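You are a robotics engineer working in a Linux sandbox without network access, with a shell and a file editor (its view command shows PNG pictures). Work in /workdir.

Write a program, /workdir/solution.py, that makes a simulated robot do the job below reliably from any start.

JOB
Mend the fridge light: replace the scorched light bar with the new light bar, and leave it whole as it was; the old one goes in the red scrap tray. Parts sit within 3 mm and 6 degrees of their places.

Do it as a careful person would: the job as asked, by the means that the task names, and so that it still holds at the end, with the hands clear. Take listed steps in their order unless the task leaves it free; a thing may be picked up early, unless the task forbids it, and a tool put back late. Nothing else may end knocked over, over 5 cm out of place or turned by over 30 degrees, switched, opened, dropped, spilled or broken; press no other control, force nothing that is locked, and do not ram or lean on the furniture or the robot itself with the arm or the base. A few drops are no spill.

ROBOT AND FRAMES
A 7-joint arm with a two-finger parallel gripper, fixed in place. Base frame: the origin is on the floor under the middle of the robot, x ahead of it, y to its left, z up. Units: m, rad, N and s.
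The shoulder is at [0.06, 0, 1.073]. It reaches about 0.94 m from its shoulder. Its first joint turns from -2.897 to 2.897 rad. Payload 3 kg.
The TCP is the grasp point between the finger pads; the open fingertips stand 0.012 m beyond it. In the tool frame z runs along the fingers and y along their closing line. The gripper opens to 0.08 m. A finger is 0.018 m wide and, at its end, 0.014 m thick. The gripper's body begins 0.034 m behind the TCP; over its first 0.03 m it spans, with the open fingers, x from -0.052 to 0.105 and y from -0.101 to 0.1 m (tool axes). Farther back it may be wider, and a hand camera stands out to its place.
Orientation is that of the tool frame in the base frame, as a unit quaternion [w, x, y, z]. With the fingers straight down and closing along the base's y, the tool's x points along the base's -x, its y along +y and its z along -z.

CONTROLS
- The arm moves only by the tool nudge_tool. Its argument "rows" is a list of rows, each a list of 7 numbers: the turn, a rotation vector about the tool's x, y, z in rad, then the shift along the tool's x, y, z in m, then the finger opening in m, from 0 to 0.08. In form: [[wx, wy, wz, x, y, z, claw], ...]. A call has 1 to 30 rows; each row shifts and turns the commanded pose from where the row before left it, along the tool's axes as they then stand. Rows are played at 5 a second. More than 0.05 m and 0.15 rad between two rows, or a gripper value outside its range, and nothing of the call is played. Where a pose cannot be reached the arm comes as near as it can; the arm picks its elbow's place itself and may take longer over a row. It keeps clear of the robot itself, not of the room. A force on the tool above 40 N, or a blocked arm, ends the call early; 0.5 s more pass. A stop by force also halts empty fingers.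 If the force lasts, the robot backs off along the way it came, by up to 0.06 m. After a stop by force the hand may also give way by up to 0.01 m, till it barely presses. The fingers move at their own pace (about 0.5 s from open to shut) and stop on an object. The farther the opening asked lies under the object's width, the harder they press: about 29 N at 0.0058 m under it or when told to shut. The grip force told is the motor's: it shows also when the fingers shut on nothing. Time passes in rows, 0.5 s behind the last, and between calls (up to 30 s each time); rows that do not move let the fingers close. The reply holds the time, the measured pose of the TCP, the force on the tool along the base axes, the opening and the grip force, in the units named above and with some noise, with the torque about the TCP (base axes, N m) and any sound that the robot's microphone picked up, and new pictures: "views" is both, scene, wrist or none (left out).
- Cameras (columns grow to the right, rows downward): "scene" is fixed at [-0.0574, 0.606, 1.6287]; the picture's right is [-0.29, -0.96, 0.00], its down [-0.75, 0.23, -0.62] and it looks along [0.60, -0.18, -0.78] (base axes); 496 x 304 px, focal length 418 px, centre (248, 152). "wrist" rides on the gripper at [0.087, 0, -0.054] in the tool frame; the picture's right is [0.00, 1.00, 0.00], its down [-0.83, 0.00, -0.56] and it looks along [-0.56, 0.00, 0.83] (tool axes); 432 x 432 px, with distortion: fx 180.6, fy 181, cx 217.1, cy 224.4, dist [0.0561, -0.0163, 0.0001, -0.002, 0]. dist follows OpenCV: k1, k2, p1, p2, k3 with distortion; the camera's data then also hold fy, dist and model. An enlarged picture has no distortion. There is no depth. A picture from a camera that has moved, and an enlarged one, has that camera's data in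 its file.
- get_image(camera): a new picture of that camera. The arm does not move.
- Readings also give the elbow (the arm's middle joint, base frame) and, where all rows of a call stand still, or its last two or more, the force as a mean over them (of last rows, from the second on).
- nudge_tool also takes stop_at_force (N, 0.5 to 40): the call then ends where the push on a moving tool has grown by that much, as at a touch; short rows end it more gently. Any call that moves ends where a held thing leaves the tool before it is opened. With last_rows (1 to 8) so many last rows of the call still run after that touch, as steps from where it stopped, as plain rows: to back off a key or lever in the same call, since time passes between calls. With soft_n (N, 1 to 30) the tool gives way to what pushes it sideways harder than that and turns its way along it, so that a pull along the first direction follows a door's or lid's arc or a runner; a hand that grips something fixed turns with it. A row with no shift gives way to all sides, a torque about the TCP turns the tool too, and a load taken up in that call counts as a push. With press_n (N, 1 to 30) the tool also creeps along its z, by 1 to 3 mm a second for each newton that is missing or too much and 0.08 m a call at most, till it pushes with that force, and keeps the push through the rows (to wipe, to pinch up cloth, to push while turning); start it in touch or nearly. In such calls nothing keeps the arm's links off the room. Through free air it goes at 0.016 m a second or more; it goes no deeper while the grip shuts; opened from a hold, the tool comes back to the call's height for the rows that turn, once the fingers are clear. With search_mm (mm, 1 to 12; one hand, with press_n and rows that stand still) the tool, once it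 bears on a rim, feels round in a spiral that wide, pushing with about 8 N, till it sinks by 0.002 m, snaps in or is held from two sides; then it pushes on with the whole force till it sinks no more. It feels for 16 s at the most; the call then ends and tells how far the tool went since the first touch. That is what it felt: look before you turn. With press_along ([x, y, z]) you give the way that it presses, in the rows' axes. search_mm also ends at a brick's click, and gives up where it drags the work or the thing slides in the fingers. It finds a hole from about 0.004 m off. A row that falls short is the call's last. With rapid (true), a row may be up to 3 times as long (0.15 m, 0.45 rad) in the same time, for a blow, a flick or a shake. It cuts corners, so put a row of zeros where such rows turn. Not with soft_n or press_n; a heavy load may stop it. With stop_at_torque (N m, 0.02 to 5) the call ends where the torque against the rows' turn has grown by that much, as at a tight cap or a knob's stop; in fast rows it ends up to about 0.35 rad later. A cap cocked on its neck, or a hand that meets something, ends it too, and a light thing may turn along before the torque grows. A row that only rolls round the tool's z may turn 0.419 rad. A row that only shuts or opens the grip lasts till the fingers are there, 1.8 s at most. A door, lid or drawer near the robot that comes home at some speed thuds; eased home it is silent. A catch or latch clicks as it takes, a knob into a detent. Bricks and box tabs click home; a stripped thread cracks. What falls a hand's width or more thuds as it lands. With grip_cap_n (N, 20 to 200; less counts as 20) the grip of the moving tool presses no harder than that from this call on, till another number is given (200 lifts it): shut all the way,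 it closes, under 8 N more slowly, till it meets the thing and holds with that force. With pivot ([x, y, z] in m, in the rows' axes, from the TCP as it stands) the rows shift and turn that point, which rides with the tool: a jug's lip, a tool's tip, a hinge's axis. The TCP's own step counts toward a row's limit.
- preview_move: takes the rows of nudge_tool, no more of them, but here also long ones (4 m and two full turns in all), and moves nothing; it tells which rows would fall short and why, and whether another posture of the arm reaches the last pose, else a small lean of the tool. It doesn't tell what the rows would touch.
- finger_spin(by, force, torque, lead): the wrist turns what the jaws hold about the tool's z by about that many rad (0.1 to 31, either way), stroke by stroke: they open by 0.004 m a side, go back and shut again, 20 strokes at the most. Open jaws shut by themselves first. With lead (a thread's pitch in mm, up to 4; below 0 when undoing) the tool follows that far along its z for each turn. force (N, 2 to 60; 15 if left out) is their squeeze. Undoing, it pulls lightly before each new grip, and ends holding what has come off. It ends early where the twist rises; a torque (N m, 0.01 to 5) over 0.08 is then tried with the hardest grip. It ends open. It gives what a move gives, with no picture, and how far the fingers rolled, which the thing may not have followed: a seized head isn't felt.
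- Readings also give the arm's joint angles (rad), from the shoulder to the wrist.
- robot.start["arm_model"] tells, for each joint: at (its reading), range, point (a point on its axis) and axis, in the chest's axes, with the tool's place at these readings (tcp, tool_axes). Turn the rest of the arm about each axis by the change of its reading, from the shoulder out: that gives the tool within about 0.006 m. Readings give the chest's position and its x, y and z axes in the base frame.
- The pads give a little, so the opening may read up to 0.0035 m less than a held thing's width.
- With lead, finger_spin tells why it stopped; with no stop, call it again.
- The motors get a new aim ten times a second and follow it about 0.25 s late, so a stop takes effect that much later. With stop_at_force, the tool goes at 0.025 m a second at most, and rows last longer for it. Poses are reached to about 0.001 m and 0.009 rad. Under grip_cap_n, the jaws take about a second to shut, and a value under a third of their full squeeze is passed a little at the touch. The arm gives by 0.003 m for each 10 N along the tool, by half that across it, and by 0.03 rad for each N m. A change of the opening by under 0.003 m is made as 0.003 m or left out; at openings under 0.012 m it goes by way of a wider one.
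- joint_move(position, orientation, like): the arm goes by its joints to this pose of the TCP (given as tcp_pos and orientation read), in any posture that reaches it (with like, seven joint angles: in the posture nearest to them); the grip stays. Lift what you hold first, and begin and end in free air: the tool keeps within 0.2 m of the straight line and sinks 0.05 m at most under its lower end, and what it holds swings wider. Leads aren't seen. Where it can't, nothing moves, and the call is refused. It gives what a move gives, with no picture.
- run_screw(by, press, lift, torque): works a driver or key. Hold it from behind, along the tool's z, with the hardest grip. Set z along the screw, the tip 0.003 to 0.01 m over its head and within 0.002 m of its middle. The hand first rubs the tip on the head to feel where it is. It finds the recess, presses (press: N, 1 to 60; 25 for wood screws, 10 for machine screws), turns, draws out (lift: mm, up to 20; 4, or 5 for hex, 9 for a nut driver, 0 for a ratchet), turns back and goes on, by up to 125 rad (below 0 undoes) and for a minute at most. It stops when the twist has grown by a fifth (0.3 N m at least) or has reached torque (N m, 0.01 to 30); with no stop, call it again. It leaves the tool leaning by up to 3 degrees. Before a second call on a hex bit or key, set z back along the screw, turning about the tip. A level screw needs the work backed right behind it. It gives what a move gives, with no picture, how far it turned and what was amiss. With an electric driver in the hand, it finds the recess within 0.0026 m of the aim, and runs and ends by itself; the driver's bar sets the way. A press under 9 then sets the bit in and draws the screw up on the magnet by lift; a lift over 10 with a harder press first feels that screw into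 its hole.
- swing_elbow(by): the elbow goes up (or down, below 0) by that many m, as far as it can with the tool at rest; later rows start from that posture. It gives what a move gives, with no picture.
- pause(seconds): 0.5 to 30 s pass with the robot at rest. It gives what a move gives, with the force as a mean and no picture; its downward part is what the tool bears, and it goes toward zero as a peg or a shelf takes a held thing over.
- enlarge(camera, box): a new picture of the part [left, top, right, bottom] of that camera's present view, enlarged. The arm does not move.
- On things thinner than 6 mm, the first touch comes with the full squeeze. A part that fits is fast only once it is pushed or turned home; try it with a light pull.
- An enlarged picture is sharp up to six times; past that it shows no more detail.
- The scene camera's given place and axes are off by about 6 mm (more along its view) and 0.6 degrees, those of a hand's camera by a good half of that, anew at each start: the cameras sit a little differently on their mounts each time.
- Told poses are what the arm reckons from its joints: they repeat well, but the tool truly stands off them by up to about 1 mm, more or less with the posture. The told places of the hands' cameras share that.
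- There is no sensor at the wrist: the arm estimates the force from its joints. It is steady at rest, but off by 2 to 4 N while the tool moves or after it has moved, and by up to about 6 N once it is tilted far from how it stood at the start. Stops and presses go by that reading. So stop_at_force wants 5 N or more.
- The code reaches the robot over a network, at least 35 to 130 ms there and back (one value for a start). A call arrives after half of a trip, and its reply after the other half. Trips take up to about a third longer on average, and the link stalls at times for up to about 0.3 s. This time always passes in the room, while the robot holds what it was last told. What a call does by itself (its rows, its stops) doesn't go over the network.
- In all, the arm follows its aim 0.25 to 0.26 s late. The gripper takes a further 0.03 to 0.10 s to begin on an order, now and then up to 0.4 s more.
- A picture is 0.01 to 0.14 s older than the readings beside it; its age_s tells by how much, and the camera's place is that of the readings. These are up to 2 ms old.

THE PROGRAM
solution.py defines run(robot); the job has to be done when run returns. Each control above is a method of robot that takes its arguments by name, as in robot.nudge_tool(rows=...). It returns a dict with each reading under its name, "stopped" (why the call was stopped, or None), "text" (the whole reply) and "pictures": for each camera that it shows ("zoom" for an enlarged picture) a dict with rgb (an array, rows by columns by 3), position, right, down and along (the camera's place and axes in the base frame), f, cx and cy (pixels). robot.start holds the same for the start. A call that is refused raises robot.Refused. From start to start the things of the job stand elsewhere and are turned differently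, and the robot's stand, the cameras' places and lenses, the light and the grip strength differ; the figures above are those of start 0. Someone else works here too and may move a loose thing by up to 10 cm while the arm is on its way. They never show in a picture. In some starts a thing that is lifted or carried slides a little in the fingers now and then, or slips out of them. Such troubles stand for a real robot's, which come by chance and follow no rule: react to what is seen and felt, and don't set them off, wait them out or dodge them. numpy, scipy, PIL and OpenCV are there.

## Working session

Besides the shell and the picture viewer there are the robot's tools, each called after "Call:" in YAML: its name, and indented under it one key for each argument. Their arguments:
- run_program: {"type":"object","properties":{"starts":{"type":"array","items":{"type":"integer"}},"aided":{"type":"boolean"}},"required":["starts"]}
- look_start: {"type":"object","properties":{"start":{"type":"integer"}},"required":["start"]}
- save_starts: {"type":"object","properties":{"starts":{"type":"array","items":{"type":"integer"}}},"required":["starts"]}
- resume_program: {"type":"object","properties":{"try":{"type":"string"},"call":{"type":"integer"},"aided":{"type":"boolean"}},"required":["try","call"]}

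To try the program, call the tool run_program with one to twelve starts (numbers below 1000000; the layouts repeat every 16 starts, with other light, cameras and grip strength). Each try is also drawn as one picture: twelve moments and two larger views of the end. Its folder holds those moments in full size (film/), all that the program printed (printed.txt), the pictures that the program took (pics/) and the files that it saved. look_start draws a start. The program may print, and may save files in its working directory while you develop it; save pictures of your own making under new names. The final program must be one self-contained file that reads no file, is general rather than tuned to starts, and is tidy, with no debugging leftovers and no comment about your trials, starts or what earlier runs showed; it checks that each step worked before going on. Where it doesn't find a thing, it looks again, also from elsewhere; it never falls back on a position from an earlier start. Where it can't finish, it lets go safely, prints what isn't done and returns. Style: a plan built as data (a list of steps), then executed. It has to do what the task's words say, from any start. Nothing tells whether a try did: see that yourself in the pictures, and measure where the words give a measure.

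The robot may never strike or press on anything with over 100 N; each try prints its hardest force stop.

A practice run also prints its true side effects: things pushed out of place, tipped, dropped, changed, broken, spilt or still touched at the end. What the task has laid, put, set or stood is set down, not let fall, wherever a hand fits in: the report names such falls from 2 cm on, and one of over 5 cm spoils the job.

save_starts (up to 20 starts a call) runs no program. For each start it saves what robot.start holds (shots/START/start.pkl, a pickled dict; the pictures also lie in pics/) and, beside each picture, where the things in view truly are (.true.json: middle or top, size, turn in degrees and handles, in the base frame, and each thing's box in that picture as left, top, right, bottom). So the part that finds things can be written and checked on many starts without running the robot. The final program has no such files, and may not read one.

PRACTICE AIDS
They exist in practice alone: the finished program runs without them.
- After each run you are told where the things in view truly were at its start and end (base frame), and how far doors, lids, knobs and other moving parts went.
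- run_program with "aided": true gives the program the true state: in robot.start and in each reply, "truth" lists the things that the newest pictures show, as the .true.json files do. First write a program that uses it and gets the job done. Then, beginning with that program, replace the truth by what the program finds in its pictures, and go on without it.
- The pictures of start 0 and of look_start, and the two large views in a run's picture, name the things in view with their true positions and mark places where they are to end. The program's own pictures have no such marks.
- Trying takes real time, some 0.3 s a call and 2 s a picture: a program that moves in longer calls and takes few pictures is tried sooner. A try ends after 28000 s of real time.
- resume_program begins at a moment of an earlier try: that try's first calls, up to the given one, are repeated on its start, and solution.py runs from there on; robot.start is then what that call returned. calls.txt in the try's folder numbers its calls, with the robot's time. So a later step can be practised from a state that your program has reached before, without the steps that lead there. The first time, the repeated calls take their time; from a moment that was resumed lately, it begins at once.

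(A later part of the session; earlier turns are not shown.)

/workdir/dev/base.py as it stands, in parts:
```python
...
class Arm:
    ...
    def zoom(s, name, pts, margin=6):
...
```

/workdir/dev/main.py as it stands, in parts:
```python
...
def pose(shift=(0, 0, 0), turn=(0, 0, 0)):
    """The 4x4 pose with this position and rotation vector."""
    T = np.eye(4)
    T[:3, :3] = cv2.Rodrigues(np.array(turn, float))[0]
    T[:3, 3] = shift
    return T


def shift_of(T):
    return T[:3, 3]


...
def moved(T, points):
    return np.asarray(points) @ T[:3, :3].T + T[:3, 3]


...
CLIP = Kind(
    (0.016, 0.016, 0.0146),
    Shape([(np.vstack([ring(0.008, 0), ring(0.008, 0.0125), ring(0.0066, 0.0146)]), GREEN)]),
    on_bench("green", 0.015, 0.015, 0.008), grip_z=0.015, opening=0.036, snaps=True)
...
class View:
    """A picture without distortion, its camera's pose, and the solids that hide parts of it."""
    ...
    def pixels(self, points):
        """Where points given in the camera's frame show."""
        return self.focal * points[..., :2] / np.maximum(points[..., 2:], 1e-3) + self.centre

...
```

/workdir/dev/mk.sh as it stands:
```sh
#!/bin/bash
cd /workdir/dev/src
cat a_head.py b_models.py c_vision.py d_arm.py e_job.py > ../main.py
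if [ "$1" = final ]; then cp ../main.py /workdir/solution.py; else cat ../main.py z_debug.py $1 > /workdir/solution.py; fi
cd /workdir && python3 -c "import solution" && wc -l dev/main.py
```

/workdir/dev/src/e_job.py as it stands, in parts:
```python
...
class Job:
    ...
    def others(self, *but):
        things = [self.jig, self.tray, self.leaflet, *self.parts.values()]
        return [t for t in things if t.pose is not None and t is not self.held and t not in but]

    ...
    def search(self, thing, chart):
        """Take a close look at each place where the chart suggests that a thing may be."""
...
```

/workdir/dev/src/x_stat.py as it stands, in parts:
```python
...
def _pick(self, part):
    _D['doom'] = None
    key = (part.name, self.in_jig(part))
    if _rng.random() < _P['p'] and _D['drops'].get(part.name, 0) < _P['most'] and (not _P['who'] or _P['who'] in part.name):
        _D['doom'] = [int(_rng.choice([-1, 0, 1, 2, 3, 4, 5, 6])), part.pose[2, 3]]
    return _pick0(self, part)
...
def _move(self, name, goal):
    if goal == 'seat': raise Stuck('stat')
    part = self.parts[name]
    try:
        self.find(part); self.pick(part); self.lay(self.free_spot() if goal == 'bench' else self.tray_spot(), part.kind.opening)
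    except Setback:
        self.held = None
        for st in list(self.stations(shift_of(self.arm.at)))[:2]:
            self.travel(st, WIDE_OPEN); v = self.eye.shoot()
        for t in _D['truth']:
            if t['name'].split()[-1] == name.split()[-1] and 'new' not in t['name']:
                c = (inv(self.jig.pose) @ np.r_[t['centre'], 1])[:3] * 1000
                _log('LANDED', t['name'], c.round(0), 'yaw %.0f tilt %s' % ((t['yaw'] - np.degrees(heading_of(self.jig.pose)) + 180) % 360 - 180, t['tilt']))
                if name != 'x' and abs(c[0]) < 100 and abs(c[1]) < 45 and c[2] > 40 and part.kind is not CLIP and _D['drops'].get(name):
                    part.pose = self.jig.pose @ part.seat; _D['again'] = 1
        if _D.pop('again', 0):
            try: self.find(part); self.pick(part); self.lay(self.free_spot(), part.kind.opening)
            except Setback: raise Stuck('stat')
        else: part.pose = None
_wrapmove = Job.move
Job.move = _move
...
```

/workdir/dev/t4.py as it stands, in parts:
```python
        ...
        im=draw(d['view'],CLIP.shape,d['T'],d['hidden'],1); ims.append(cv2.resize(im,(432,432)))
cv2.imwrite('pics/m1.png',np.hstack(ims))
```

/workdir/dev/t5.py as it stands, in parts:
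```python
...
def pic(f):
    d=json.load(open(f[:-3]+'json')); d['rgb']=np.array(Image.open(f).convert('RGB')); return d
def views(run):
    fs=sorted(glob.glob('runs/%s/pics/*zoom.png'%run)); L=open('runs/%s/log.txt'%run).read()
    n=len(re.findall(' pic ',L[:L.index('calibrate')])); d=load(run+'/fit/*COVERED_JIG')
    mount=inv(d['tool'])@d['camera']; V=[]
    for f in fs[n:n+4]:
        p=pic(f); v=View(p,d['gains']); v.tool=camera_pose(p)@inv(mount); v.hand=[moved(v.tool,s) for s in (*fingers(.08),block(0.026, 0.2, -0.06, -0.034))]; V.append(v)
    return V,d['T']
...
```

Call:
run_program:
  starts: [21,13,14,15,34,35,28,31]
  aided: true

```text
start 21: the program crashed; ended at 0 s after 0 calls; force stops 0; side effects: none; picture: runs/015_start21/film.png
truly, at the start (base frame, m): new light bar middle [0.424, 0.517, 0.746], turned -80.0 degrees; reflector middle [0.272, 0.626, 0.792], turned -45.0 degrees; diffuser middle [0.272, 0.626, 0.802], turned -45.0 degrees; push clip middle [0.233, 0.665, 0.804], turned -45.0 degrees; push clip middle [0.312, 0.586, 0.804], turned -45.0 degrees; light cover middle [0.272, 0.626, 0.795], turned -45.0 degrees; scorched light bar middle [0.272, 0.626, 0.78], turned -45.0 degrees; red scrap tray top [0.296, 0.381, 0.744], turned -48.0 degrees; scrap tray middle [0.296, 0.381, 0.752], turned -48.0 degrees
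truly, at the end (base frame, m): new light bar middle [0.424, 0.517, 0.746], turned -80.0 degrees; reflector middle [0.272, 0.626, 0.792], turned -45.0 degrees; diffuser middle [0.272, 0.626, 0.802], turned -45.0 degrees; push clip middle [0.233, 0.665, 0.804], turned -45.0 degrees; push clip middle [0.312, 0.586, 0.804], turned -45.0 degrees; light cover middle [0.272, 0.626, 0.795], turned -45.0 degrees; scorched light bar middle [0.272, 0.626, 0.78], turned -45.0 degrees; red scrap tray top [0.296, 0.381, 0.744], turned -48.0 degrees; scrap tray middle [0.296, 0.381, 0.752], turned -48.0 degrees
Traceback (most recent call last):
  File "solution.py", line 1201, in run
    try: _run(_Robot(robot))
         ~~~~^^^^^^^^^^^^^^^
  File "solution.py", line 1117, in run
    getattr(job, action)(*arguments)
    ~~~~~~~~~~~~~~~~~~~~^^^^^^^^^^^^
  File "solution.py", line 837, in survey
    self.hunt([self.jig], self.workplace())
    ~~~~~~~~~^^^^^^^^^^^^^^^^^^^^^^^^^^^^^^
  File "solution.py", line 1186, in g
    _log(name, *[getattr(x, 'name', x) for x in a if isinstance(x, (str, Thing))], '(cpu %.1f)' % (_time.process_time() - _D['t0']))
    ~~~~^^^^^^^^^^^^^^^^^^^^^^^^^^^^^^^^^^^^^^^^^^^^^^^^^^^^^^^^^^^^^^^^^^^^^^^^^^^^^^^^^^^^^^^^^^^^^^^^^^^^^^^^^^^^^^^^^^^^^^^^^^^^
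  File "solution.py", line 1129, in _log
    with open('log.txt', 'a') as f: print(*a, file=f)
                                    ~~~~~^^^^^^^^^^^^
TypeError: <lambda>() got an unexpected keyword argument 'file'

During handling of the above exception, another exception occurred:

Traceback (most recent call last):
  File "solution.py", line 1202, in run
    except Exception: _log(_tb.format_exc()); print(_tb.format_exc()[-600:])
                      ~~~~^^^^^^^^^^^^^^^^^^
  File "solution.py", line 1129, in _log
    with open('log.txt', 'a') as f: print(*a, file=f)
                                    ~~~~~^^^^^^^^^^^^
TypeError: <lambda>() got an unexpected keyword argument 'file'

start 13: the program crashed; ended at 0 s after 0 calls; force stops 0; side effects: none; picture: runs/015_start13/film.png
truly, at the start (base frame, m): new light bar middle [0.509, 0.642, 0.746], turned -168.0 degrees; reflector middle [0.202, 0.697, 0.792], turned -45.0 degrees; diffuser middle [0.202, 0.697, 0.802], turned -45.0 degrees; push clip middle [0.162, 0.736, 0.804], turned -45.0 degrees; light cover middle [0.202, 0.697, 0.795], turned -45.0 degrees; red scrap tray top [0.338, 0.412, 0.744], turned -11.0 degrees; scrap tray middle [0.338, 0.412, 0.752], turned -11.0 degrees
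truly, at the end (base frame, m): new light bar middle [0.509, 0.642, 0.746], turned -168.0 degrees; reflector middle [0.202, 0.697, 0.792], turned -45.0 degrees; diffuser middle [0.202, 0.697, 0.802], turned -45.0 degrees; push clip middle [0.162, 0.736, 0.804], turned -45.0 degrees; light cover middle [0.202, 0.697, 0.795], turned -45.0 degrees; red scrap tray top [0.338, 0.412, 0.744], turned -11.0 degrees; scrap tray middle [0.338, 0.412, 0.752], turned -11.0 degrees
Traceback (most recent call last):
  File "solution.py", line 1201, in run
    try: _run(_Robot(robot))
         ~~~~^^^^^^^^^^^^^^^
  File "solution.py", line 1117, in run
    getattr(job, action)(*arguments)
    ~~~~~~~~~~~~~~~~~~~~^^^^^^^^^^^^
  File "solution.py", line 837, in survey
    self.hunt([self.jig], self.workplace())
    ~~~~~~~~~^^^^^^^^^^^^^^^^^^^^^^^^^^^^^^
  File "solution.py", line 1186, in g
    _log(name, *[getattr(x, 'name', x) for x in a if isinstance(x, (str, Thing))], '(cpu %.1f)' % (_time.process_time() - _D['t0']))
    ~~~~^^^^^^^^^^^^^^^^^^^^^^^^^^^^^^^^^^^^^^^^^^^^^^^^^^^^^^^^^^^^^^^^^^^^^^^^^^^^^^^^^^^^^^^^^^^^^^^^^^^^^^^^^^^^^^^^^^^^^^^^^^^^
  File "solution.py", line 1129, in _log
    with open('log.txt', 'a') as f: print(*a, file=f)
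                                    ~~~~~^^^^^^^^^^^^
TypeError: <lambda>() got an unexpected keyword argument 'file'

During handling of the above exception, another exception occurred:

Traceback (most recent call last):
  File "solution.py", line 1202, in run
    except Exception: _log(_tb.format_exc()); print(_tb.format_exc()[-600:])
                      ~~~~^^^^^^^^^^^^^^^^^^
  File "solution.py", line 1129, in _log
    with open('log.txt', 'a') as f: print(*a, file=f)
                                    ~~~~~^^^^^^^^^^^^
TypeError: <lambda>() got an unexpected keyword argument 'file'

start 14: the program crashed; ended at 0 s after 0 calls; force stops 0; side effects: none; picture: runs/015_start14/film.png
truly, at the start (base frame, m): new light bar middle [0.497, 0.573, 0.746], turned -5.0 degrees; reflector middle [0.307, 0.661, 0.792], turned -45.0 degrees; diffuser middle [0.307, 0.661, 0.802], turned -45.0 degrees; push clip middle [0.268, 0.701, 0.804], turned -45.0 degrees; push clip middle [0.347, 0.622, 0.804], turned -45.0 degrees; light cover middle [0.307, 0.661, 0.795], turned -45.0 degrees; red scrap tray top [0.424, 0.384, 0.744], turned -84.0 degrees; scrap tray middle [0.424, 0.384, 0.752], turned -84.0 degrees
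truly, at the end (base frame, m): new light bar middle [0.497, 0.573, 0.746], turned -5.0 degrees; reflector middle [0.307, 0.661, 0.792], turned -45.0 degrees; diffuser middle [0.307, 0.661, 0.802], turned -45.0 degrees; push clip middle [0.268, 0.701, 0.804], turned -45.0 degrees; push clip middle [0.347, 0.622, 0.804], turned -45.0 degrees; light cover middle [0.307, 0.661, 0.795], turned -45.0 degrees; red scrap tray top [0.424, 0.384, 0.744], turned -84.0 degrees; scrap tray middle [0.424, 0.384, 0.752], turned -84.0 degrees
Traceback (most recent call last):
  File "solution.py", line 1201, in run
    try: _run(_Robot(robot))
         ~~~~^^^^^^^^^^^^^^^
  File "solution.py", line 1117, in run
    getattr(job, action)(*arguments)
    ~~~~~~~~~~~~~~~~~~~~^^^^^^^^^^^^
  File "solution.py", line 837, in survey
    self.hunt([self.jig], self.workplace())
    ~~~~~~~~~^^^^^^^^^^^^^^^^^^^^^^^^^^^^^^
  File "solution.py", line 1186, in g
    _log(name, *[getattr(x, 'name', x) for x in a if isinstance(x, (str, Thing))], '(cpu %.1f)' % (_time.process_time() - _D['t0']))
    ~~~~^^^^^^^^^^^^^^^^^^^^^^^^^^^^^^^^^^^^^^^^^^^^^^^^^^^^^^^^^^^^^^^^^^^^^^^^^^^^^^^^^^^^^^^^^^^^^^^^^^^^^^^^^^^^^^^^^^^^^^^^^^^^
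  File "solution.py", line 1129, in _log
    with open('log.txt', 'a') as f: print(*a, file=f)
                                    ~~~~~^^^^^^^^^^^^
TypeError: <lambda>() got an unexpected keyword argument 'file'

During handling of the above exception, another exception occurred:

Traceback (most recent call last):
  File "solution.py", line 1202, in run
    except Exception: _log(_tb.format_exc()); print(_tb.format_exc()[-600:])
                      ~~~~^^^^^^^^^^^^^^^^^^
  File "solution.py", line 1129, in _log
    with open('log.txt', 'a') as f: print(*a, file=f)
                                    ~~~~~^^^^^^^^^^^^
TypeError: <lambda>() got an unexpected keyword argument 'file'

start 15: the program crashed; ended at 0 s after 0 calls; force stops 0; side effects: none; picture: runs/015_start15/film.png
truly, at the start (base frame, m): new light bar middle [0.592, 0.336, 0.746], turned 106.0 degrees; reflector middle [0.485, 0.4, 0.792], turned -90.0 degrees; diffuser middle [0.485, 0.4, 0.802], turned -90.0 degrees; push clip middle [0.485, 0.456, 0.804], turned -90.0 degrees; push clip middle [0.485, 0.344, 0.804], turned -90.0 degrees; light cover middle [0.485, 0.4, 0.795], turned -90.0 degrees; scorched light bar middle [0.485, 0.4, 0.78], turned -90.0 degrees; red scrap tray top [0.649, 0.106, 0.744], turned 16.0 degrees; scrap tray middle [0.649, 0.106, 0.752], turned 16.0 degrees; leaflet middle [0.772, 0.537, 0.873], turned -86.0 degrees
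truly, at the end (base frame, m): new light bar middle [0.592, 0.336, 0.746], turned 106.0 degrees; reflector middle [0.485, 0.4, 0.792], turned -90.0 degrees; diffuser middle [0.485, 0.4, 0.802], turned -90.0 degrees; push clip middle [0.485, 0.456, 0.804], turned -90.0 degrees; push clip middle [0.485, 0.344, 0.804], turned -90.0 degrees; light cover middle [0.485, 0.4, 0.795], turned -90.0 degrees; scorched light bar middle [0.485, 0.4, 0.78], turned -90.0 degrees; red scrap tray top [0.649, 0.106, 0.744], turned 16.0 degrees; scrap tray middle [0.649, 0.106, 0.752], turned 16.0 degrees; leaflet middle [0.772, 0.537, 0.873], turned -86.0 degrees
Traceback (most recent call last):
  File "solution.py", line 1201, in run
    try: _run(_Robot(robot))
         ~~~~^^^^^^^^^^^^^^^
  File "solution.py", line 1117, in run
    getattr(job, action)(*arguments)
    ~~~~~~~~~~~~~~~~~~~~^^^^^^^^^^^^
  File "solution.py", line 837, in survey
    self.hunt([self.jig], self.workplace())
    ~~~~~~~~~^^^^^^^^^^^^^^^^^^^^^^^^^^^^^^
  File "solution.py", line 1186, in g
    _log(name, *[getattr(x, 'name', x) for x in a if isinstance(x, (str, Thing))], '(cpu %.1f)' % (_time.process_time() - _D['t0']))
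    ~~~~^^^^^^^^^^^^^^^^^^^^^^^^^^^^^^^^^^^^^^^^^^^^^^^^^^^^^^^^^^^^^^^^^^^^^^^^^^^^^^^^^^^^^^^^^^^^^^^^^^^^^^^^^^^^^^^^^^^^^^^^^^^^
  File "solution.py", line 1129, in _log
    with open('log.txt', 'a') as f: print(*a, file=f)
                                    ~~~~~^^^^^^^^^^^^
TypeError: <lambda>() got an unexpected keyword argument 'file'

During handling of the above exception, another exception occurred:

Traceback (most recent call last):
  File "solution.py", line 1202, in run
    except Exception: _log(_tb.format_exc()); print(_tb.format_exc()[-600:])
                      ~~~~^^^^^^^^^^^^^^^^^^
  File "solution.py", line 1129, in _log
    with open('log.txt', 'a') as f: print(*a, file=f)
                                    ~~~~~^^^^^^^^^^^^
TypeError: <lambda>() got an unexpected keyword argument 'file'

start 34: the program crashed; ended at 0 s after 0 calls; force stops 0; side effects: none; picture: runs/015_start34/film.png
truly, at the start (base frame, m): new light bar middle [0.551, 0.542, 0.746], turned 44.0 degrees; reflector middle [0.343, 0.626, 0.792], turned -45.0 degrees; diffuser middle [0.343, 0.626, 0.802], turned -45.0 degrees; push clip middle [0.303, 0.665, 0.804], turned -45.0 degrees; push clip middle [0.382, 0.586, 0.804], turned -45.0 degrees; light cover middle [0.343, 0.626, 0.795], turned -45.0 degrees; scorched light bar middle [0.343, 0.626, 0.78], turned -45.0 degrees; red scrap tray top [0.473, 0.373, 0.744], turned -34.0 degrees
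truly, at the end (base frame, m): new light bar middle [0.551, 0.542, 0.746], turned 44.0 degrees; reflector middle [0.343, 0.626, 0.792], turned -45.0 degrees; diffuser middle [0.343, 0.626, 0.802], turned -45.0 degrees; push clip middle [0.303, 0.665, 0.804], turned -45.0 degrees; push clip middle [0.382, 0.586, 0.804], turned -45.0 degrees; light cover middle [0.343, 0.626, 0.795], turned -45.0 degrees; scorched light bar middle [0.343, 0.626, 0.78], turned -45.0 degrees; red scrap tray top [0.473, 0.373, 0.744], turned -34.0 degrees
Traceback (most recent call last):
  File "solution.py", line 1201, in run
    try: _run(_Robot(robot))
         ~~~~^^^^^^^^^^^^^^^
  File "solution.py", line 1117, in run
    getattr(job, action)(*arguments)
    ~~~~~~~~~~~~~~~~~~~~^^^^^^^^^^^^
  File "solution.py", line 837, in survey
    self.hunt([self.jig], self.workplace())
    ~~~~~~~~~^^^^^^^^^^^^^^^^^^^^^^^^^^^^^^
  File "solution.py", line 1186, in g
    _log(name, *[getattr(x, 'name', x) for x in a if isinstance(x, (str, Thing))], '(cpu %.1f)' % (_time.process_time() - _D['t0']))
    ~~~~^^^^^^^^^^^^^^^^^^^^^^^^^^^^^^^^^^^^^^^^^^^^^^^^^^^^^^^^^^^^^^^^^^^^^^^^^^^^^^^^^^^^^^^^^^^^^^^^^^^^^^^^^^^^^^^^^^^^^^^^^^^^
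  File "solution.py", line 1129, in _log
    with open('log.txt', 'a') as f: print(*a, file=f)
                                    ~~~~~^^^^^^^^^^^^
TypeError: <lambda>() got an unexpected keyword argument 'file'

During handling of the above exception, another exception occurred:

Traceback (most recent call last):
  File "solution.py", line 1202, in run
    except Exception: _log(_tb.format_exc()); print(_tb.format_exc()[-600:])
                      ~~~~^^^^^^^^^^^^^^^^^^
  File "solution.py", line 1129, in _log
    with open('log.txt', 'a') as f: print(*a, file=f)
                                    ~~~~~^^^^^^^^^^^^
TypeError: <lambda>() got an unexpected keyword argument 'file'

start 35: the program crashed; ended at 0 s after 0 calls; force stops 0; side effects: none; picture: runs/015_start35/film.png
truly, at the start (base frame, m): new light bar middle [0.82, 0.13, 0.746], turned -174.0 degrees; reflector middle [0.635, 0.45, 0.792], turned -90.0 degrees; diffuser middle [0.635, 0.45, 0.802], turned -90.0 degrees; push clip middle [0.635, 0.506, 0.804], turned -90.0 degrees; push clip middle [0.635, 0.394, 0.804], turned -90.0 degrees; light cover middle [0.635, 0.45, 0.795], turned -90.0 degrees; scorched light bar middle [0.635, 0.45, 0.78], turned -90.0 degrees; red scrap tray top [0.598, 0.106, 0.744], turned -70.0 degrees; scrap tray middle [0.598, 0.106, 0.752], turned -70.0 degrees
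truly, at the end (base frame, m): new light bar middle [0.82, 0.13, 0.746], turned -174.0 degrees; reflector middle [0.635, 0.45, 0.792], turned -90.0 degrees; diffuser middle [0.635, 0.45, 0.802], turned -90.0 degrees; push clip middle [0.635, 0.506, 0.804], turned -90.0 degrees; push clip middle [0.635, 0.394, 0.804], turned -90.0 degrees; light cover middle [0.635, 0.45, 0.795], turned -90.0 degrees; scorched light bar middle [0.635, 0.45, 0.78], turned -90.0 degrees; red scrap tray top [0.598, 0.106, 0.744], turned -70.0 degrees; scrap tray middle [0.598, 0.106, 0.752], turned -70.0 degrees
Traceback (most recent call last):
  File "solution.py", line 1201, in run
    try: _run(_Robot(robot))
         ~~~~^^^^^^^^^^^^^^^
  File "solution.py", line 1117, in run
    getattr(job, action)(*arguments)
    ~~~~~~~~~~~~~~~~~~~~^^^^^^^^^^^^
  File "solution.py", line 837, in survey
    self.hunt([self.jig], self.workplace())
    ~~~~~~~~~^^^^^^^^^^^^^^^^^^^^^^^^^^^^^^
  File "solution.py", line 1186, in g
    _log(name, *[getattr(x, 'name', x) for x in a if isinstance(x, (str, Thing))], '(cpu %.1f)' % (_time.process_time() - _D['t0']))
    ~~~~^^^^^^^^^^^^^^^^^^^^^^^^^^^^^^^^^^^^^^^^^^^^^^^^^^^^^^^^^^^^^^^^^^^^^^^^^^^^^^^^^^^^^^^^^^^^^^^^^^^^^^^^^^^^^^^^^^^^^^^^^^^^
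  File "solution.py", line 1129, in _log
    with open('log.txt', 'a') as f: print(*a, file=f)
                                    ~~~~~^^^^^^^^^^^^
TypeError: <lambda>() got an unexpected keyword argument 'file'

During handling of the above exception, another exception occurred:

Traceback (most recent call last):
  File "solution.py", line 1202, in run
    except Exception: _log(_tb.format_exc()); print(_tb.format_exc()[-600:])
                      ~~~~^^^^^^^^^^^^^^^^^^
  File "solution.py", line 1129, in _log
    with open('log.txt', 'a') as f: print(*a, file=f)
                                    ~~~~~^^^^^^^^^^^^
TypeError: <lambda>() got an unexpected keyword argument 'file'

start 28: the program crashed; ended at 0 s after 0 calls; force stops 0; side effects: none; picture: runs/015_start28/film.png
truly, at the start (base frame, m): new light bar middle [0.441, 0.698, 0.746], turned -21.0 degrees; reflector middle [0.237, 0.732, 0.792], turned -45.0 degrees; diffuser middle [0.237, 0.732, 0.802], turned -45.0 degrees; push clip middle [0.197, 0.771, 0.804], turned -45.0 degrees; push clip middle [0.276, 0.692, 0.804], turned -45.0 degrees; light cover middle [0.237, 0.732, 0.795], turned -45.0 degrees; red scrap tray top [0.546, 0.554, 0.744], turned -123.0 degrees; scrap tray middle [0.546, 0.554, 0.752], turned -123.0 degrees
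truly, at the end (base frame, m): new light bar middle [0.441, 0.698, 0.746], turned -21.0 degrees; reflector middle [0.237, 0.732, 0.792], turned -45.0 degrees; diffuser middle [0.237, 0.732, 0.802], turned -45.0 degrees; push clip middle [0.197, 0.771, 0.804], turned -45.0 degrees; push clip middle [0.276, 0.692, 0.804], turned -45.0 degrees; light cover middle [0.237, 0.732, 0.795], turned -45.0 degrees; red scrap tray top [0.546, 0.554, 0.744], turned -123.0 degrees; scrap tray middle [0.546, 0.554, 0.752], turned -123.0 degrees
Traceback (most recent call last):
  File "solution.py", line 1201, in run
    try: _run(_Robot(robot))
         ~~~~^^^^^^^^^^^^^^^
  File "solution.py", line 1117, in run
    getattr(job, action)(*arguments)
    ~~~~~~~~~~~~~~~~~~~~^^^^^^^^^^^^
  File "solution.py", line 837, in survey
    self.hunt([self.jig], self.workplace())
    ~~~~~~~~~^^^^^^^^^^^^^^^^^^^^^^^^^^^^^^
  File "solution.py", line 1186, in g
    _log(name, *[getattr(x, 'name', x) for x in a if isinstance(x, (str, Thing))], '(cpu %.1f)' % (_time.process_time() - _D['t0']))
    ~~~~^^^^^^^^^^^^^^^^^^^^^^^^^^^^^^^^^^^^^^^^^^^^^^^^^^^^^^^^^^^^^^^^^^^^^^^^^^^^^^^^^^^^^^^^^^^^^^^^^^^^^^^^^^^^^^^^^^^^^^^^^^^^
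  File "solution.py", line 1129, in _log
    with open('log.txt', 'a') as f: print(*a, file=f)
                                    ~~~~~^^^^^^^^^^^^
TypeError: <lambda>() got an unexpected keyword argument 'file'

During handling of the above exception, another exception occurred:

Traceback (most recent call last):
  File "solution.py", line 1202, in run
    except Exception: _log(_tb.format_exc()); print(_tb.format_exc()[-600:])
                      ~~~~^^^^^^^^^^^^^^^^^^
  File "solution.py", line 1129, in _log
    with open('log.txt', 'a') as f: print(*a, file=f)
                                    ~~~~~^^^^^^^^^^^^
TypeError: <lambda>() got an unexpected keyword argument 'file'

start 31: the program crashed; ended at 0 s after 0 calls; force stops 0; side effects: none; picture: runs/015_start31/film.png
truly, at the start (base frame, m): new light bar middle [0.592, 0.336, 0.746], turned 106.0 degrees; reflector middle [0.485, 0.4, 0.792], turned -90.0 degrees; diffuser middle [0.485, 0.4, 0.802], turned -90.0 degrees; push clip middle [0.485, 0.456, 0.804], turned -90.0 degrees; push clip middle [0.485, 0.344, 0.804], turned -90.0 degrees; light cover middle [0.485, 0.4, 0.795], turned -90.0 degrees; red scrap tray top [0.649, 0.106, 0.744], turned 16.0 degrees; scrap tray middle [0.649, 0.106, 0.752], turned 16.0 degrees
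truly, at the end (base frame, m): new light bar middle [0.592, 0.336, 0.746], turned 106.0 degrees; reflector middle [0.485, 0.4, 0.792], turned -90.0 degrees; diffuser middle [0.485, 0.4, 0.802], turned -90.0 degrees; push clip middle [0.485, 0.456, 0.804], turned -90.0 degrees; push clip middle [0.485, 0.344, 0.804], turned -90.0 degrees; light cover middle [0.485, 0.4, 0.795], turned -90.0 degrees; red scrap tray top [0.649, 0.106, 0.744], turned 16.0 degrees; scrap tray middle [0.649, 0.106, 0.752], turned 16.0 degrees
Traceback (most recent call last):
  File "solution.py", line 1201, in run
    try: _run(_Robot(robot))
         ~~~~^^^^^^^^^^^^^^^
  File "solution.py", line 1117, in run
    getattr(job, action)(*arguments)
    ~~~~~~~~~~~~~~~~~~~~^^^^^^^^^^^^
  File "solution.py", line 837, in survey
    self.hunt([self.jig], self.workplace())
    ~~~~~~~~~^^^^^^^^^^^^^^^^^^^^^^^^^^^^^^
  File "solution.py", line 1186, in g
    _log(name, *[getattr(x, 'name', x) for x in a if isinstance(x, (str, Thing))], '(cpu %.1f)' % (_time.process_time() - _D['t0']))
    ~~~~^^^^^^^^^^^^^^^^^^^^^^^^^^^^^^^^^^^^^^^^^^^^^^^^^^^^^^^^^^^^^^^^^^^^^^^^^^^^^^^^^^^^^^^^^^^^^^^^^^^^^^^^^^^^^^^^^^^^^^^^^^^^
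  File "solution.py", line 1129, in _log
    with open('log.txt', 'a') as f: print(*a, file=f)
                                    ~~~~~^^^^^^^^^^^^
TypeError: <lambda>() got an unexpected keyword argument 'file'

During handling of the above exception, another exception occurred:

Traceback (most recent call last):
  File "solution.py", line 1202, in run
    except Exception: _log(_tb.format_exc()); print(_tb.format_exc()[-600:])
                      ~~~~^^^^^^^^^^^^^^^^^^
  File "solution.py", line 1129, in _log
    with open('log.txt', 'a') as f: print(*a, file=f)
                                    ~~~~~^^^^^^^^^^^^
TypeError: <lambda>() got an unexpected keyword argument 'file'
```

```bash
cd /workdir && sed -i 's/^print = lambda.*$/PLAN[:] = [("",) + s[1:] for s in PLAN]/' dev/src/x_stat.py && dev/mk.sh x_stat.py
```

```text
1122 dev/main.py
```

Call:
run_program:
  starts: [21]
  aided: true

```text
start 21: the program ran to its end; ended at 171 s after 95 calls; force stops 0; side effects: rw reflector is still touched; picture: runs/016_start21/film.png
truly, at the start (base frame, m): new light bar middle [0.424, 0.517, 0.746], turned -80.0 degrees; reflector middle [0.272, 0.626, 0.792], turned -45.0 degrees; diffuser middle [0.272, 0.626, 0.802], turned -45.0 degrees; push clip middle [0.233, 0.665, 0.804], turned -45.0 degrees; push clip middle [0.312, 0.586, 0.804], turned -45.0 degrees; light cover middle [0.272, 0.626, 0.795], turned -45.0 degrees; scorched light bar middle [0.272, 0.626, 0.78], turned -45.0 degrees; red scrap tray top [0.296, 0.381, 0.744], turned -48.0 degrees; scrap tray middle [0.296, 0.381, 0.752], turned -48.0 degrees
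truly, at the end (base frame, m): new light bar middle [0.424, 0.517, 0.746], turned -80.0 degrees; reflector middle [0.166, 0.556, 0.801], turned -45.0 degrees; diffuser middle [0.152, 0.59, 0.789], turned -40.0 degrees; push clip middle [0.204, 0.457, 0.747], turned 13.0 degrees; push clip middle [0.246, 0.559, 0.747], turned -44.0 degrees; light cover middle [0.14, 0.614, 0.761], turned -41.0 degrees; scorched light bar middle [0.272, 0.626, 0.78], turned -45.0 degrees; scrap tray middle [0.296, 0.381, 0.752], turned -48.0 degrees; leaflet middle [0.404, 0.932, 0.873], turned -35.0 degrees
Stopped: stat.
Not done: ; ; .
calls 95 pics 27 ['the arm was stopped on its way', 'the arm was stopped on its way', 'the arm was stopped on its way', 'something lies where the second clip was to go', 'the arm was stopped on its way', 'something lies where the reflector was to go']
```

```bash
cd /workdir && grep -h -E "DROP|LANDED|^!!" runs/016*/log.txt
```

```text
DROP cover -25.0 -137.5 78.2 | 0 0 -0
!! Setback the arm was stopped on its way
LANDED light cover [ -12. -112.   21.] yaw 1 tilt 0
DROP diffuser 0.0 -137.5 78.3 | -0 -0 -0
!! Setback the arm was stopped on its way
LANDED diffuser [ -61. -111.   48.] yaw 5 tilt 0
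DROP first clip 13.8 -103.1 78.0 | 0 0 -0
!! Setback the arm was stopped on its way
LANDED push clip [-55.  -0.  64.] yaw -0 tilt 0
LANDED push clip [ 29. -66.   7.] yaw 1 tilt 0
!! Setback something lies where the second clip was to go
LANDED push clip [  71. -168.    7.] yaw 58 tilt 180
LANDED push clip [ 29. -66.   7.] yaw 1 tilt 0
DROP reflector -6.0 -31.3 78.4 | 0 1 0
!! Setback the arm was stopped on its way
LANDED reflector [ 0. -1. 52.] yaw -0 tilt 0
!! Setback something lies where the reflector was to go
```

```bash
cd /workdir && python3 - <<'E'
s=open('dev/src/x_stat.py').read()
s=s.replace("                if name != 'x' and","                if part.kind is not CLIP or (c[2] < 58 and not any(o.pose is not None and norm(shift_of(o.pose)[:2] - t['centre'][:2]) < .01 for o in self.others(part) if o.kind is CLIP)): part.pose = pose((*t['centre'][:2], .74), (0, 0, np.radians(t['yaw'])))\n                if name != 'x' and")
s=s.replace("        else: part.pose = None\n","")
s=s.replace("[-1, 0, 1, 2, 3, 4, 5, 6]","[0, 1, 2, 2, 3, 3, 4, 4, 5]")
open('dev/src/x_stat.py','w').write(s)
E
dev/mk.sh x_stat.py
```

```text
1122 dev/main.py
```

Call:
run_program:
  starts: [13,14,15,34,35,28]
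  aided: true

```text
start 13: the program ran to its end; ended at 166 s after 96 calls; force stops 0; side effects: rw cover on the floor; rw burnt was dropped, not set down; picture: runs/017_start13/film.png
truly, at the start (base frame, m): new light bar middle [0.509, 0.642, 0.746], turned -168.0 degrees; reflector middle [0.202, 0.697, 0.792], turned -45.0 degrees; diffuser middle [0.202, 0.697, 0.802], turned -45.0 degrees; push clip middle [0.162, 0.736, 0.804], turned -45.0 degrees; light cover middle [0.202, 0.697, 0.795], turned -45.0 degrees; red scrap tray top [0.338, 0.412, 0.744], turned -11.0 degrees; scrap tray middle [0.338, 0.412, 0.752], turned -11.0 degrees
truly, at the end (base frame, m): new light bar middle [0.509, 0.642, 0.746], turned -168.0 degrees; reflector middle [0.039, 0.578, 0.746], turned -37.0 degrees; diffuser middle [0.098, 0.592, 0.746], turned -54.0 degrees; push clip middle [0.044, 0.709, 0.748], turned -22.0 degrees; push clip middle [0.109, 0.622, 0.748], turned -7.0 degrees; scorched light bar middle [0.158, 0.521, 0.753], turned -58.0 degrees; red scrap tray top [0.338, 0.412, 0.744], turned -11.0 degrees; scrap tray middle [0.338, 0.412, 0.752], turned -11.0 degrees
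Stopped: stat.
Not done: .
calls 96 pics 26 ['the arm was stopped on its way', 'the arm was stopped on its way', 'the arm was stopped on its way', 'the arm was stopped on its way', 'the arm was stopped on its way']

start 14: the program ran to its end; ended at 222 s after 121 calls; force stops 0; side effects: rw clip0 on the floor; picture: runs/017_start14/film.png
truly, at the start (base frame, m): new light bar middle [0.497, 0.573, 0.746], turned -5.0 degrees; reflector middle [0.307, 0.661, 0.792], turned -45.0 degrees; diffuser middle [0.307, 0.661, 0.802], turned -45.0 degrees; push clip middle [0.268, 0.701, 0.804], turned -45.0 degrees; push clip middle [0.347, 0.622, 0.804], turned -45.0 degrees; light cover middle [0.307, 0.661, 0.795], turned -45.0 degrees; red scrap tray top [0.424, 0.384, 0.744], turned -84.0 degrees; scrap tray middle [0.424, 0.384, 0.752], turned -84.0 degrees
truly, at the end (base frame, m): new light bar middle [0.497, 0.573, 0.746], turned -5.0 degrees; reflector middle [0.253, 0.641, 0.769], turned -48.0 degrees; diffuser middle [0.131, 0.767, 0.746], turned -45.0 degrees; push clip middle [0.467, 0.661, 0.747], turned -45.0 degrees; light cover middle [0.24, 0.604, 0.761], turned -44.0 degrees; scorched light bar middle [0.086, 0.634, 0.746], turned -45.0 degrees; red scrap tray top [0.424, 0.384, 0.744], turned -84.0 degrees; scrap tray middle [0.424, 0.384, 0.752], turned -84.0 degrees
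Stopped: stat.
Not done: .
calls 121 pics 30 ['the arm was stopped on its way', 'the arm was stopped on its way', 'the arm was stopped on its way', 'the arm was stopped on its way', 'the arm was stopped on its way']

start 15: the program ran to its end; ended at 162 s after 95 calls; force stops 0; side effects: rw cover on the floor; picture: runs/017_start15/film.png
truly, at the start (base frame, m): new light bar middle [0.592, 0.336, 0.746], turned 106.0 degrees; reflector middle [0.485, 0.4, 0.792], turned -90.0 degrees; diffuser middle [0.485, 0.4, 0.802], turned -90.0 degrees; push clip middle [0.485, 0.456, 0.804], turned -90.0 degrees; push clip middle [0.485, 0.344, 0.804], turned -90.0 degrees; light cover middle [0.485, 0.4, 0.795], turned -90.0 degrees; scorched light bar middle [0.485, 0.4, 0.78], turned -90.0 degrees; red scrap tray top [0.649, 0.106, 0.744], turned 16.0 degrees; scrap tray middle [0.649, 0.106, 0.752], turned 16.0 degrees; leaflet middle [0.772, 0.537, 0.873], turned -86.0 degrees
truly, at the end (base frame, m): new light bar middle [0.594, 0.336, 0.746], turned 104.0 degrees; reflector middle [0.417, 0.409, 0.759], turned -90.0 degrees; diffuser middle [0.413, 0.401, 0.746], turned -99.0 degrees; push clip middle [0.418, 0.465, 0.77], turned -88.0 degrees; push clip middle [0.378, 0.388, 0.747], turned -90.0 degrees; scorched light bar middle [0.56, 0.308, 0.752], turned -87.0 degrees; red scrap tray top [0.649, 0.106, 0.744], turned 16.0 degrees; leaflet middle [0.772, 0.537, 0.873], turned -86.0 degrees; scrap tray middle [0.649, 0.106, 0.752], turned 16.0 degrees
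Stopped: stat.
Not done: .
calls 95 pics 27 ['the arm was stopped on its way', 'the arm was stopped on its way', 'the arm was stopped on its way', 'the arm was stopped on its way', 'the arm was stopped on its way', 'the arm was stopped on its way']

start 34: the program ran to its end; ended at 107 s after 66 calls; force stops 0; side effects: none; picture: runs/017_start34/film.png
truly, at the start (base frame, m): new light bar middle [0.551, 0.542, 0.746], turned 44.0 degrees; reflector middle [0.343, 0.626, 0.792], turned -45.0 degrees; diffuser middle [0.343, 0.626, 0.802], turned -45.0 degrees; push clip middle [0.303, 0.665, 0.804], turned -45.0 degrees; push clip middle [0.382, 0.586, 0.804], turned -45.0 degrees; light cover middle [0.343, 0.626, 0.795], turned -45.0 degrees; scorched light bar middle [0.343, 0.626, 0.78], turned -45.0 degrees; red scrap tray top [0.473, 0.373, 0.744], turned -34.0 degrees
truly, at the end (base frame, m): new light bar middle [0.551, 0.542, 0.746], turned 44.0 degrees; reflector middle [0.342, 0.625, 0.792], turned -45.0 degrees; diffuser middle [0.342, 0.625, 0.802], turned -45.0 degrees; push clip middle [0.303, 0.665, 0.804], turned -45.0 degrees; light cover middle [0.343, 0.621, 0.798], turned -43.0 degrees; scorched light bar middle [0.342, 0.626, 0.78], turned -45.0 degrees; red scrap tray top [0.473, 0.373, 0.744], turned -34.0 degrees; scrap tray middle [0.473, 0.373, 0.752], turned -34.0 degrees
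Stopped: could not find the cover.
Not done: ; ; ; ; ; ; .
calls 66 pics 41 ['the arm was stopped on its way', 'could not find the cover']

start 35: the program ran to its end; ended at 171 s after 97 calls; force stops 1, the hardest at 40 N; side effects: none; picture: runs/017_start35/film.png
truly, at the start (base frame, m): new light bar middle [0.82, 0.13, 0.746], turned -174.0 degrees; reflector middle [0.635, 0.45, 0.792], turned -90.0 degrees; diffuser middle [0.635, 0.45, 0.802], turned -90.0 degrees; push clip middle [0.635, 0.506, 0.804], turned -90.0 degrees; push clip middle [0.635, 0.394, 0.804], turned -90.0 degrees; light cover middle [0.635, 0.45, 0.795], turned -90.0 degrees; scorched light bar middle [0.635, 0.45, 0.78], turned -90.0 degrees; red scrap tray top [0.598, 0.106, 0.744], turned -70.0 degrees; scrap tray middle [0.598, 0.106, 0.752], turned -70.0 degrees
truly, at the end (base frame, m): new light bar middle [0.82, 0.13, 0.746], turned -174.0 degrees; reflector middle [0.578, 0.556, 0.754], turned -87.0 degrees; diffuser middle [0.68, 0.318, 0.753], turned -86.0 degrees; push clip middle [0.832, 0.699, 0.748], turned -10.0 degrees; push clip middle [0.432, 0.291, 0.747], turned 90.0 degrees; light cover middle [0.513, 0.44, 0.761], turned -105.0 degrees; scorched light bar middle [0.554, 0.327, 0.746], turned -83.0 degrees; red scrap tray top [0.598, 0.106, 0.744], turned -70.0 degrees; leaflet middle [0.887, 0.421, 0.873], turned -75.0 degrees; scrap tray middle [0.598, 0.106, 0.752], turned -70.0 degrees
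Stopped: stat.
Not done: .
calls 97 pics 26 ['the arm was stopped on its way', 'the arm was stopped on its way', 'the arm was stopped on its way', 'the arm was stopped on its way', 'the arm was stopped on its way']

start 28: the program ran to its end; ended at 207 s after 113 calls; force stops 0; side effects: none; picture: runs/017_start28/film.png
truly, at the start (base frame, m): new light bar middle [0.441, 0.698, 0.746], turned -21.0 degrees; reflector middle [0.237, 0.732, 0.792], turned -45.0 degrees; diffuser middle [0.237, 0.732, 0.802], turned -45.0 degrees; push clip middle [0.197, 0.771, 0.804], turned -45.0 degrees; push clip middle [0.276, 0.692, 0.804], turned -45.0 degrees; light cover middle [0.237, 0.732, 0.795], turned -45.0 degrees; red scrap tray top [0.546, 0.554, 0.744], turned -123.0 degrees; scrap tray middle [0.546, 0.554, 0.752], turned -123.0 degrees
truly, at the end (base frame, m): 
Stopped: the reflector cannot be reached.
Not done: ; ; .
calls 113 pics 40 ['the arm was stopped on its way', 'the arm was stopped on its way', 'the arm was stopped on its way', 'the arm was stopped on its way', 'the arm was stopped on its way', 'the reflector cannot be reached']
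```

```bash
cd /workdir && for d in runs/017*; do echo $d; grep -h -E "DROP|LANDED|^!!" $d/log.txt | grep -v "was stopped" | sed -E 's/ \|.*//; s/LANDED [a-z ]*/   ->/' | tr '\n' ' ' | sed 's/DROP/\n/g'; echo; done
```

```text
runs/017_start13

 cover -0.4 -68.9 78.0    ->[ 167. -275. -715.] yaw 69 tilt 90 
 first clip -11.2 -40.1 78.2    ->[-57.  -1.  64.] yaw 0 tilt 0    ->[  10. -100.    8.] yaw 12 tilt 87 
 second clip -93.7 -66.8 77.9    ->[-121. -103.    8.] yaw 23 tilt 87    ->[  10. -100.    8.] yaw 12 tilt 87 
 reflector -46.1 -58.3 78.1    ->[ -32. -181.   15.] yaw 24 tilt 10 
 scorched bar 74.2 -25.9 78.0    ->[  92. -155.   13.] yaw -13 tilt 174 
runs/017_start14

 cover 0.2 -103.2 77.9    ->[ -8. -87.  21.] yaw 1 tilt 0 
 diffuser 0.9 0.0 78.1    ->[-0.  1. 62.] yaw -0 tilt 0 
 second clip -56.0 0.2 78.3    ->[-56.   0.  65.] yaw -0 tilt 0    ->[113. 113.   7.] yaw -0 tilt 0 
 reflector -45.5 -58.1 77.3    ->[-24. -52.  29.] yaw -3 tilt 95 
 scorched bar 1.0 0.4 64.1    ->[ 1.  1. 40.] yaw -1 tilt 0 
runs/017_start15

 cover -0.6 -68.8 78.3    ->[-1033.  -681.  -715.] yaw -13 tilt 90 
 diffuser -0.2 -103.2 78.3    ->[ -1. -72.   6.] yaw -9 tilt 0 
 first clip 0.0 -137.5 78.0    ->[-56.   0.  64.] yaw -0 tilt 0    ->[  12. -107.    7.] yaw -0 tilt 0 
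 second clip -52.1 -34.3 78.1    ->[-56.  -0.  65.] yaw 1 tilt 0    ->[  12. -107.    7.] yaw -0 tilt 0 
 reflector -15.0 -97.4 78.2    ->[ -9. -68.  19.] yaw -0 tilt 0 
 scorched bar 107.1 60.3 78.0    ->[92. 75. 12.] yaw 3 tilt 90 
runs/017_start28

 cover -1.2 -0.0 78.0    ->[ 2. -3. 58.] yaw -0 tilt 1 
 diffuser -90.1 -60.2 93.4    ->[-67. -70.   6.] yaw 1 tilt 0 
 first clip 118.6 -41.8 77.8    ->[-55.   0.  64.] yaw -0 tilt 0    ->[ 291. -232.    8.] yaw -154 tilt 84 
 second clip 46.1 -31.5 77.8    ->[-16. -74.   7.] yaw 52 tilt 180    ->[ 292. -232.    8.] yaw -154 tilt 84 
 reflector 62.5 -33.8 78.3    ->[ 1. -0. 85.] yaw -0 tilt 0 !! Stuck the reflector cannot be reached 
runs/017_start34

 cover -1.1 -34.4 78.2    ->[ 4. -3. 58.] yaw 2 tilt 3 !! Stuck could not find the cover 
runs/017_start35

 cover -0.2 -103.2 77.9    ->[  5. -95.  22.] yaw 3 tilt 0 
 diffuser 140.0 50.0 93.9    ->[131.  44.  14.] yaw 4 tilt 10 
 second clip 20.7 -4.0 78.6    ->[ 1. -1. 60.] yaw -81 tilt 135    ->[149. -63.   8.] yaw -1 tilt 0 
 reflector -125.1 -91.7 78.0    ->[-107.  -59.   15.] yaw 3 tilt 164 
 scorched bar 114.4 -11.3 78.3    ->[122. -82.   7.] yaw 7 tilt 0 
```

```bash
cd /workdir && cat > dev/t6.py <<'E'
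import sys,json,re; sys.path.insert(0,'dev')
from t5 import *
ims=[]
for run in ['014_start13','014_start14','014_start15','014_start28','014_start32','014_start33','014_start34','014_start35']:
    L=open('runs/%s/log.txt'%run).read(); j=list(map(float,re.search(r'jig (\S+) (\S+) (\S+) \| \S+ \S+ (\S+)',L).groups()))
    J=pose(np.array(j[:3])/1e3,(0,0,j[3]/1e3)); fs=sorted(glob.glob('runs/%s/pics/*zoom.png'%run))
    n=len(re.findall(' pic ',L[:L.index('calibrate')])); v=View(pic(fs[n+4]),np.ones(3,np.float32))
    x,y=np.meshgrid(np.arange(-.45,.65,.0028),np.arange(.4,-.35,-.0028)); P=moved(inv(v.camera)@J,np.dstack([x,y,0*x]))
    im=cv2.remap(v.rgb,v.pixels(P).astype(np.float32),None,cv2.INTER_LINEAR).astype(np.uint8)[:,:,::-1].copy()
    for m in re.finditer(r'lay .*\n.* at (\S+) (\S+)',L):
        cv2.circle(im,(int((float(m[1])/1e3+.45)/.0028),int((.4-float(m[2])/1e3)/.0028)),4,(0,255,255),-1)
    ims.append(im)
cv2.imwrite('pics/m1.png',np.vstack([np.hstack(ims[:4]),np.hstack(ims[4:])]))
E
python3 dev/t6.py
```

```text
(no output)
```

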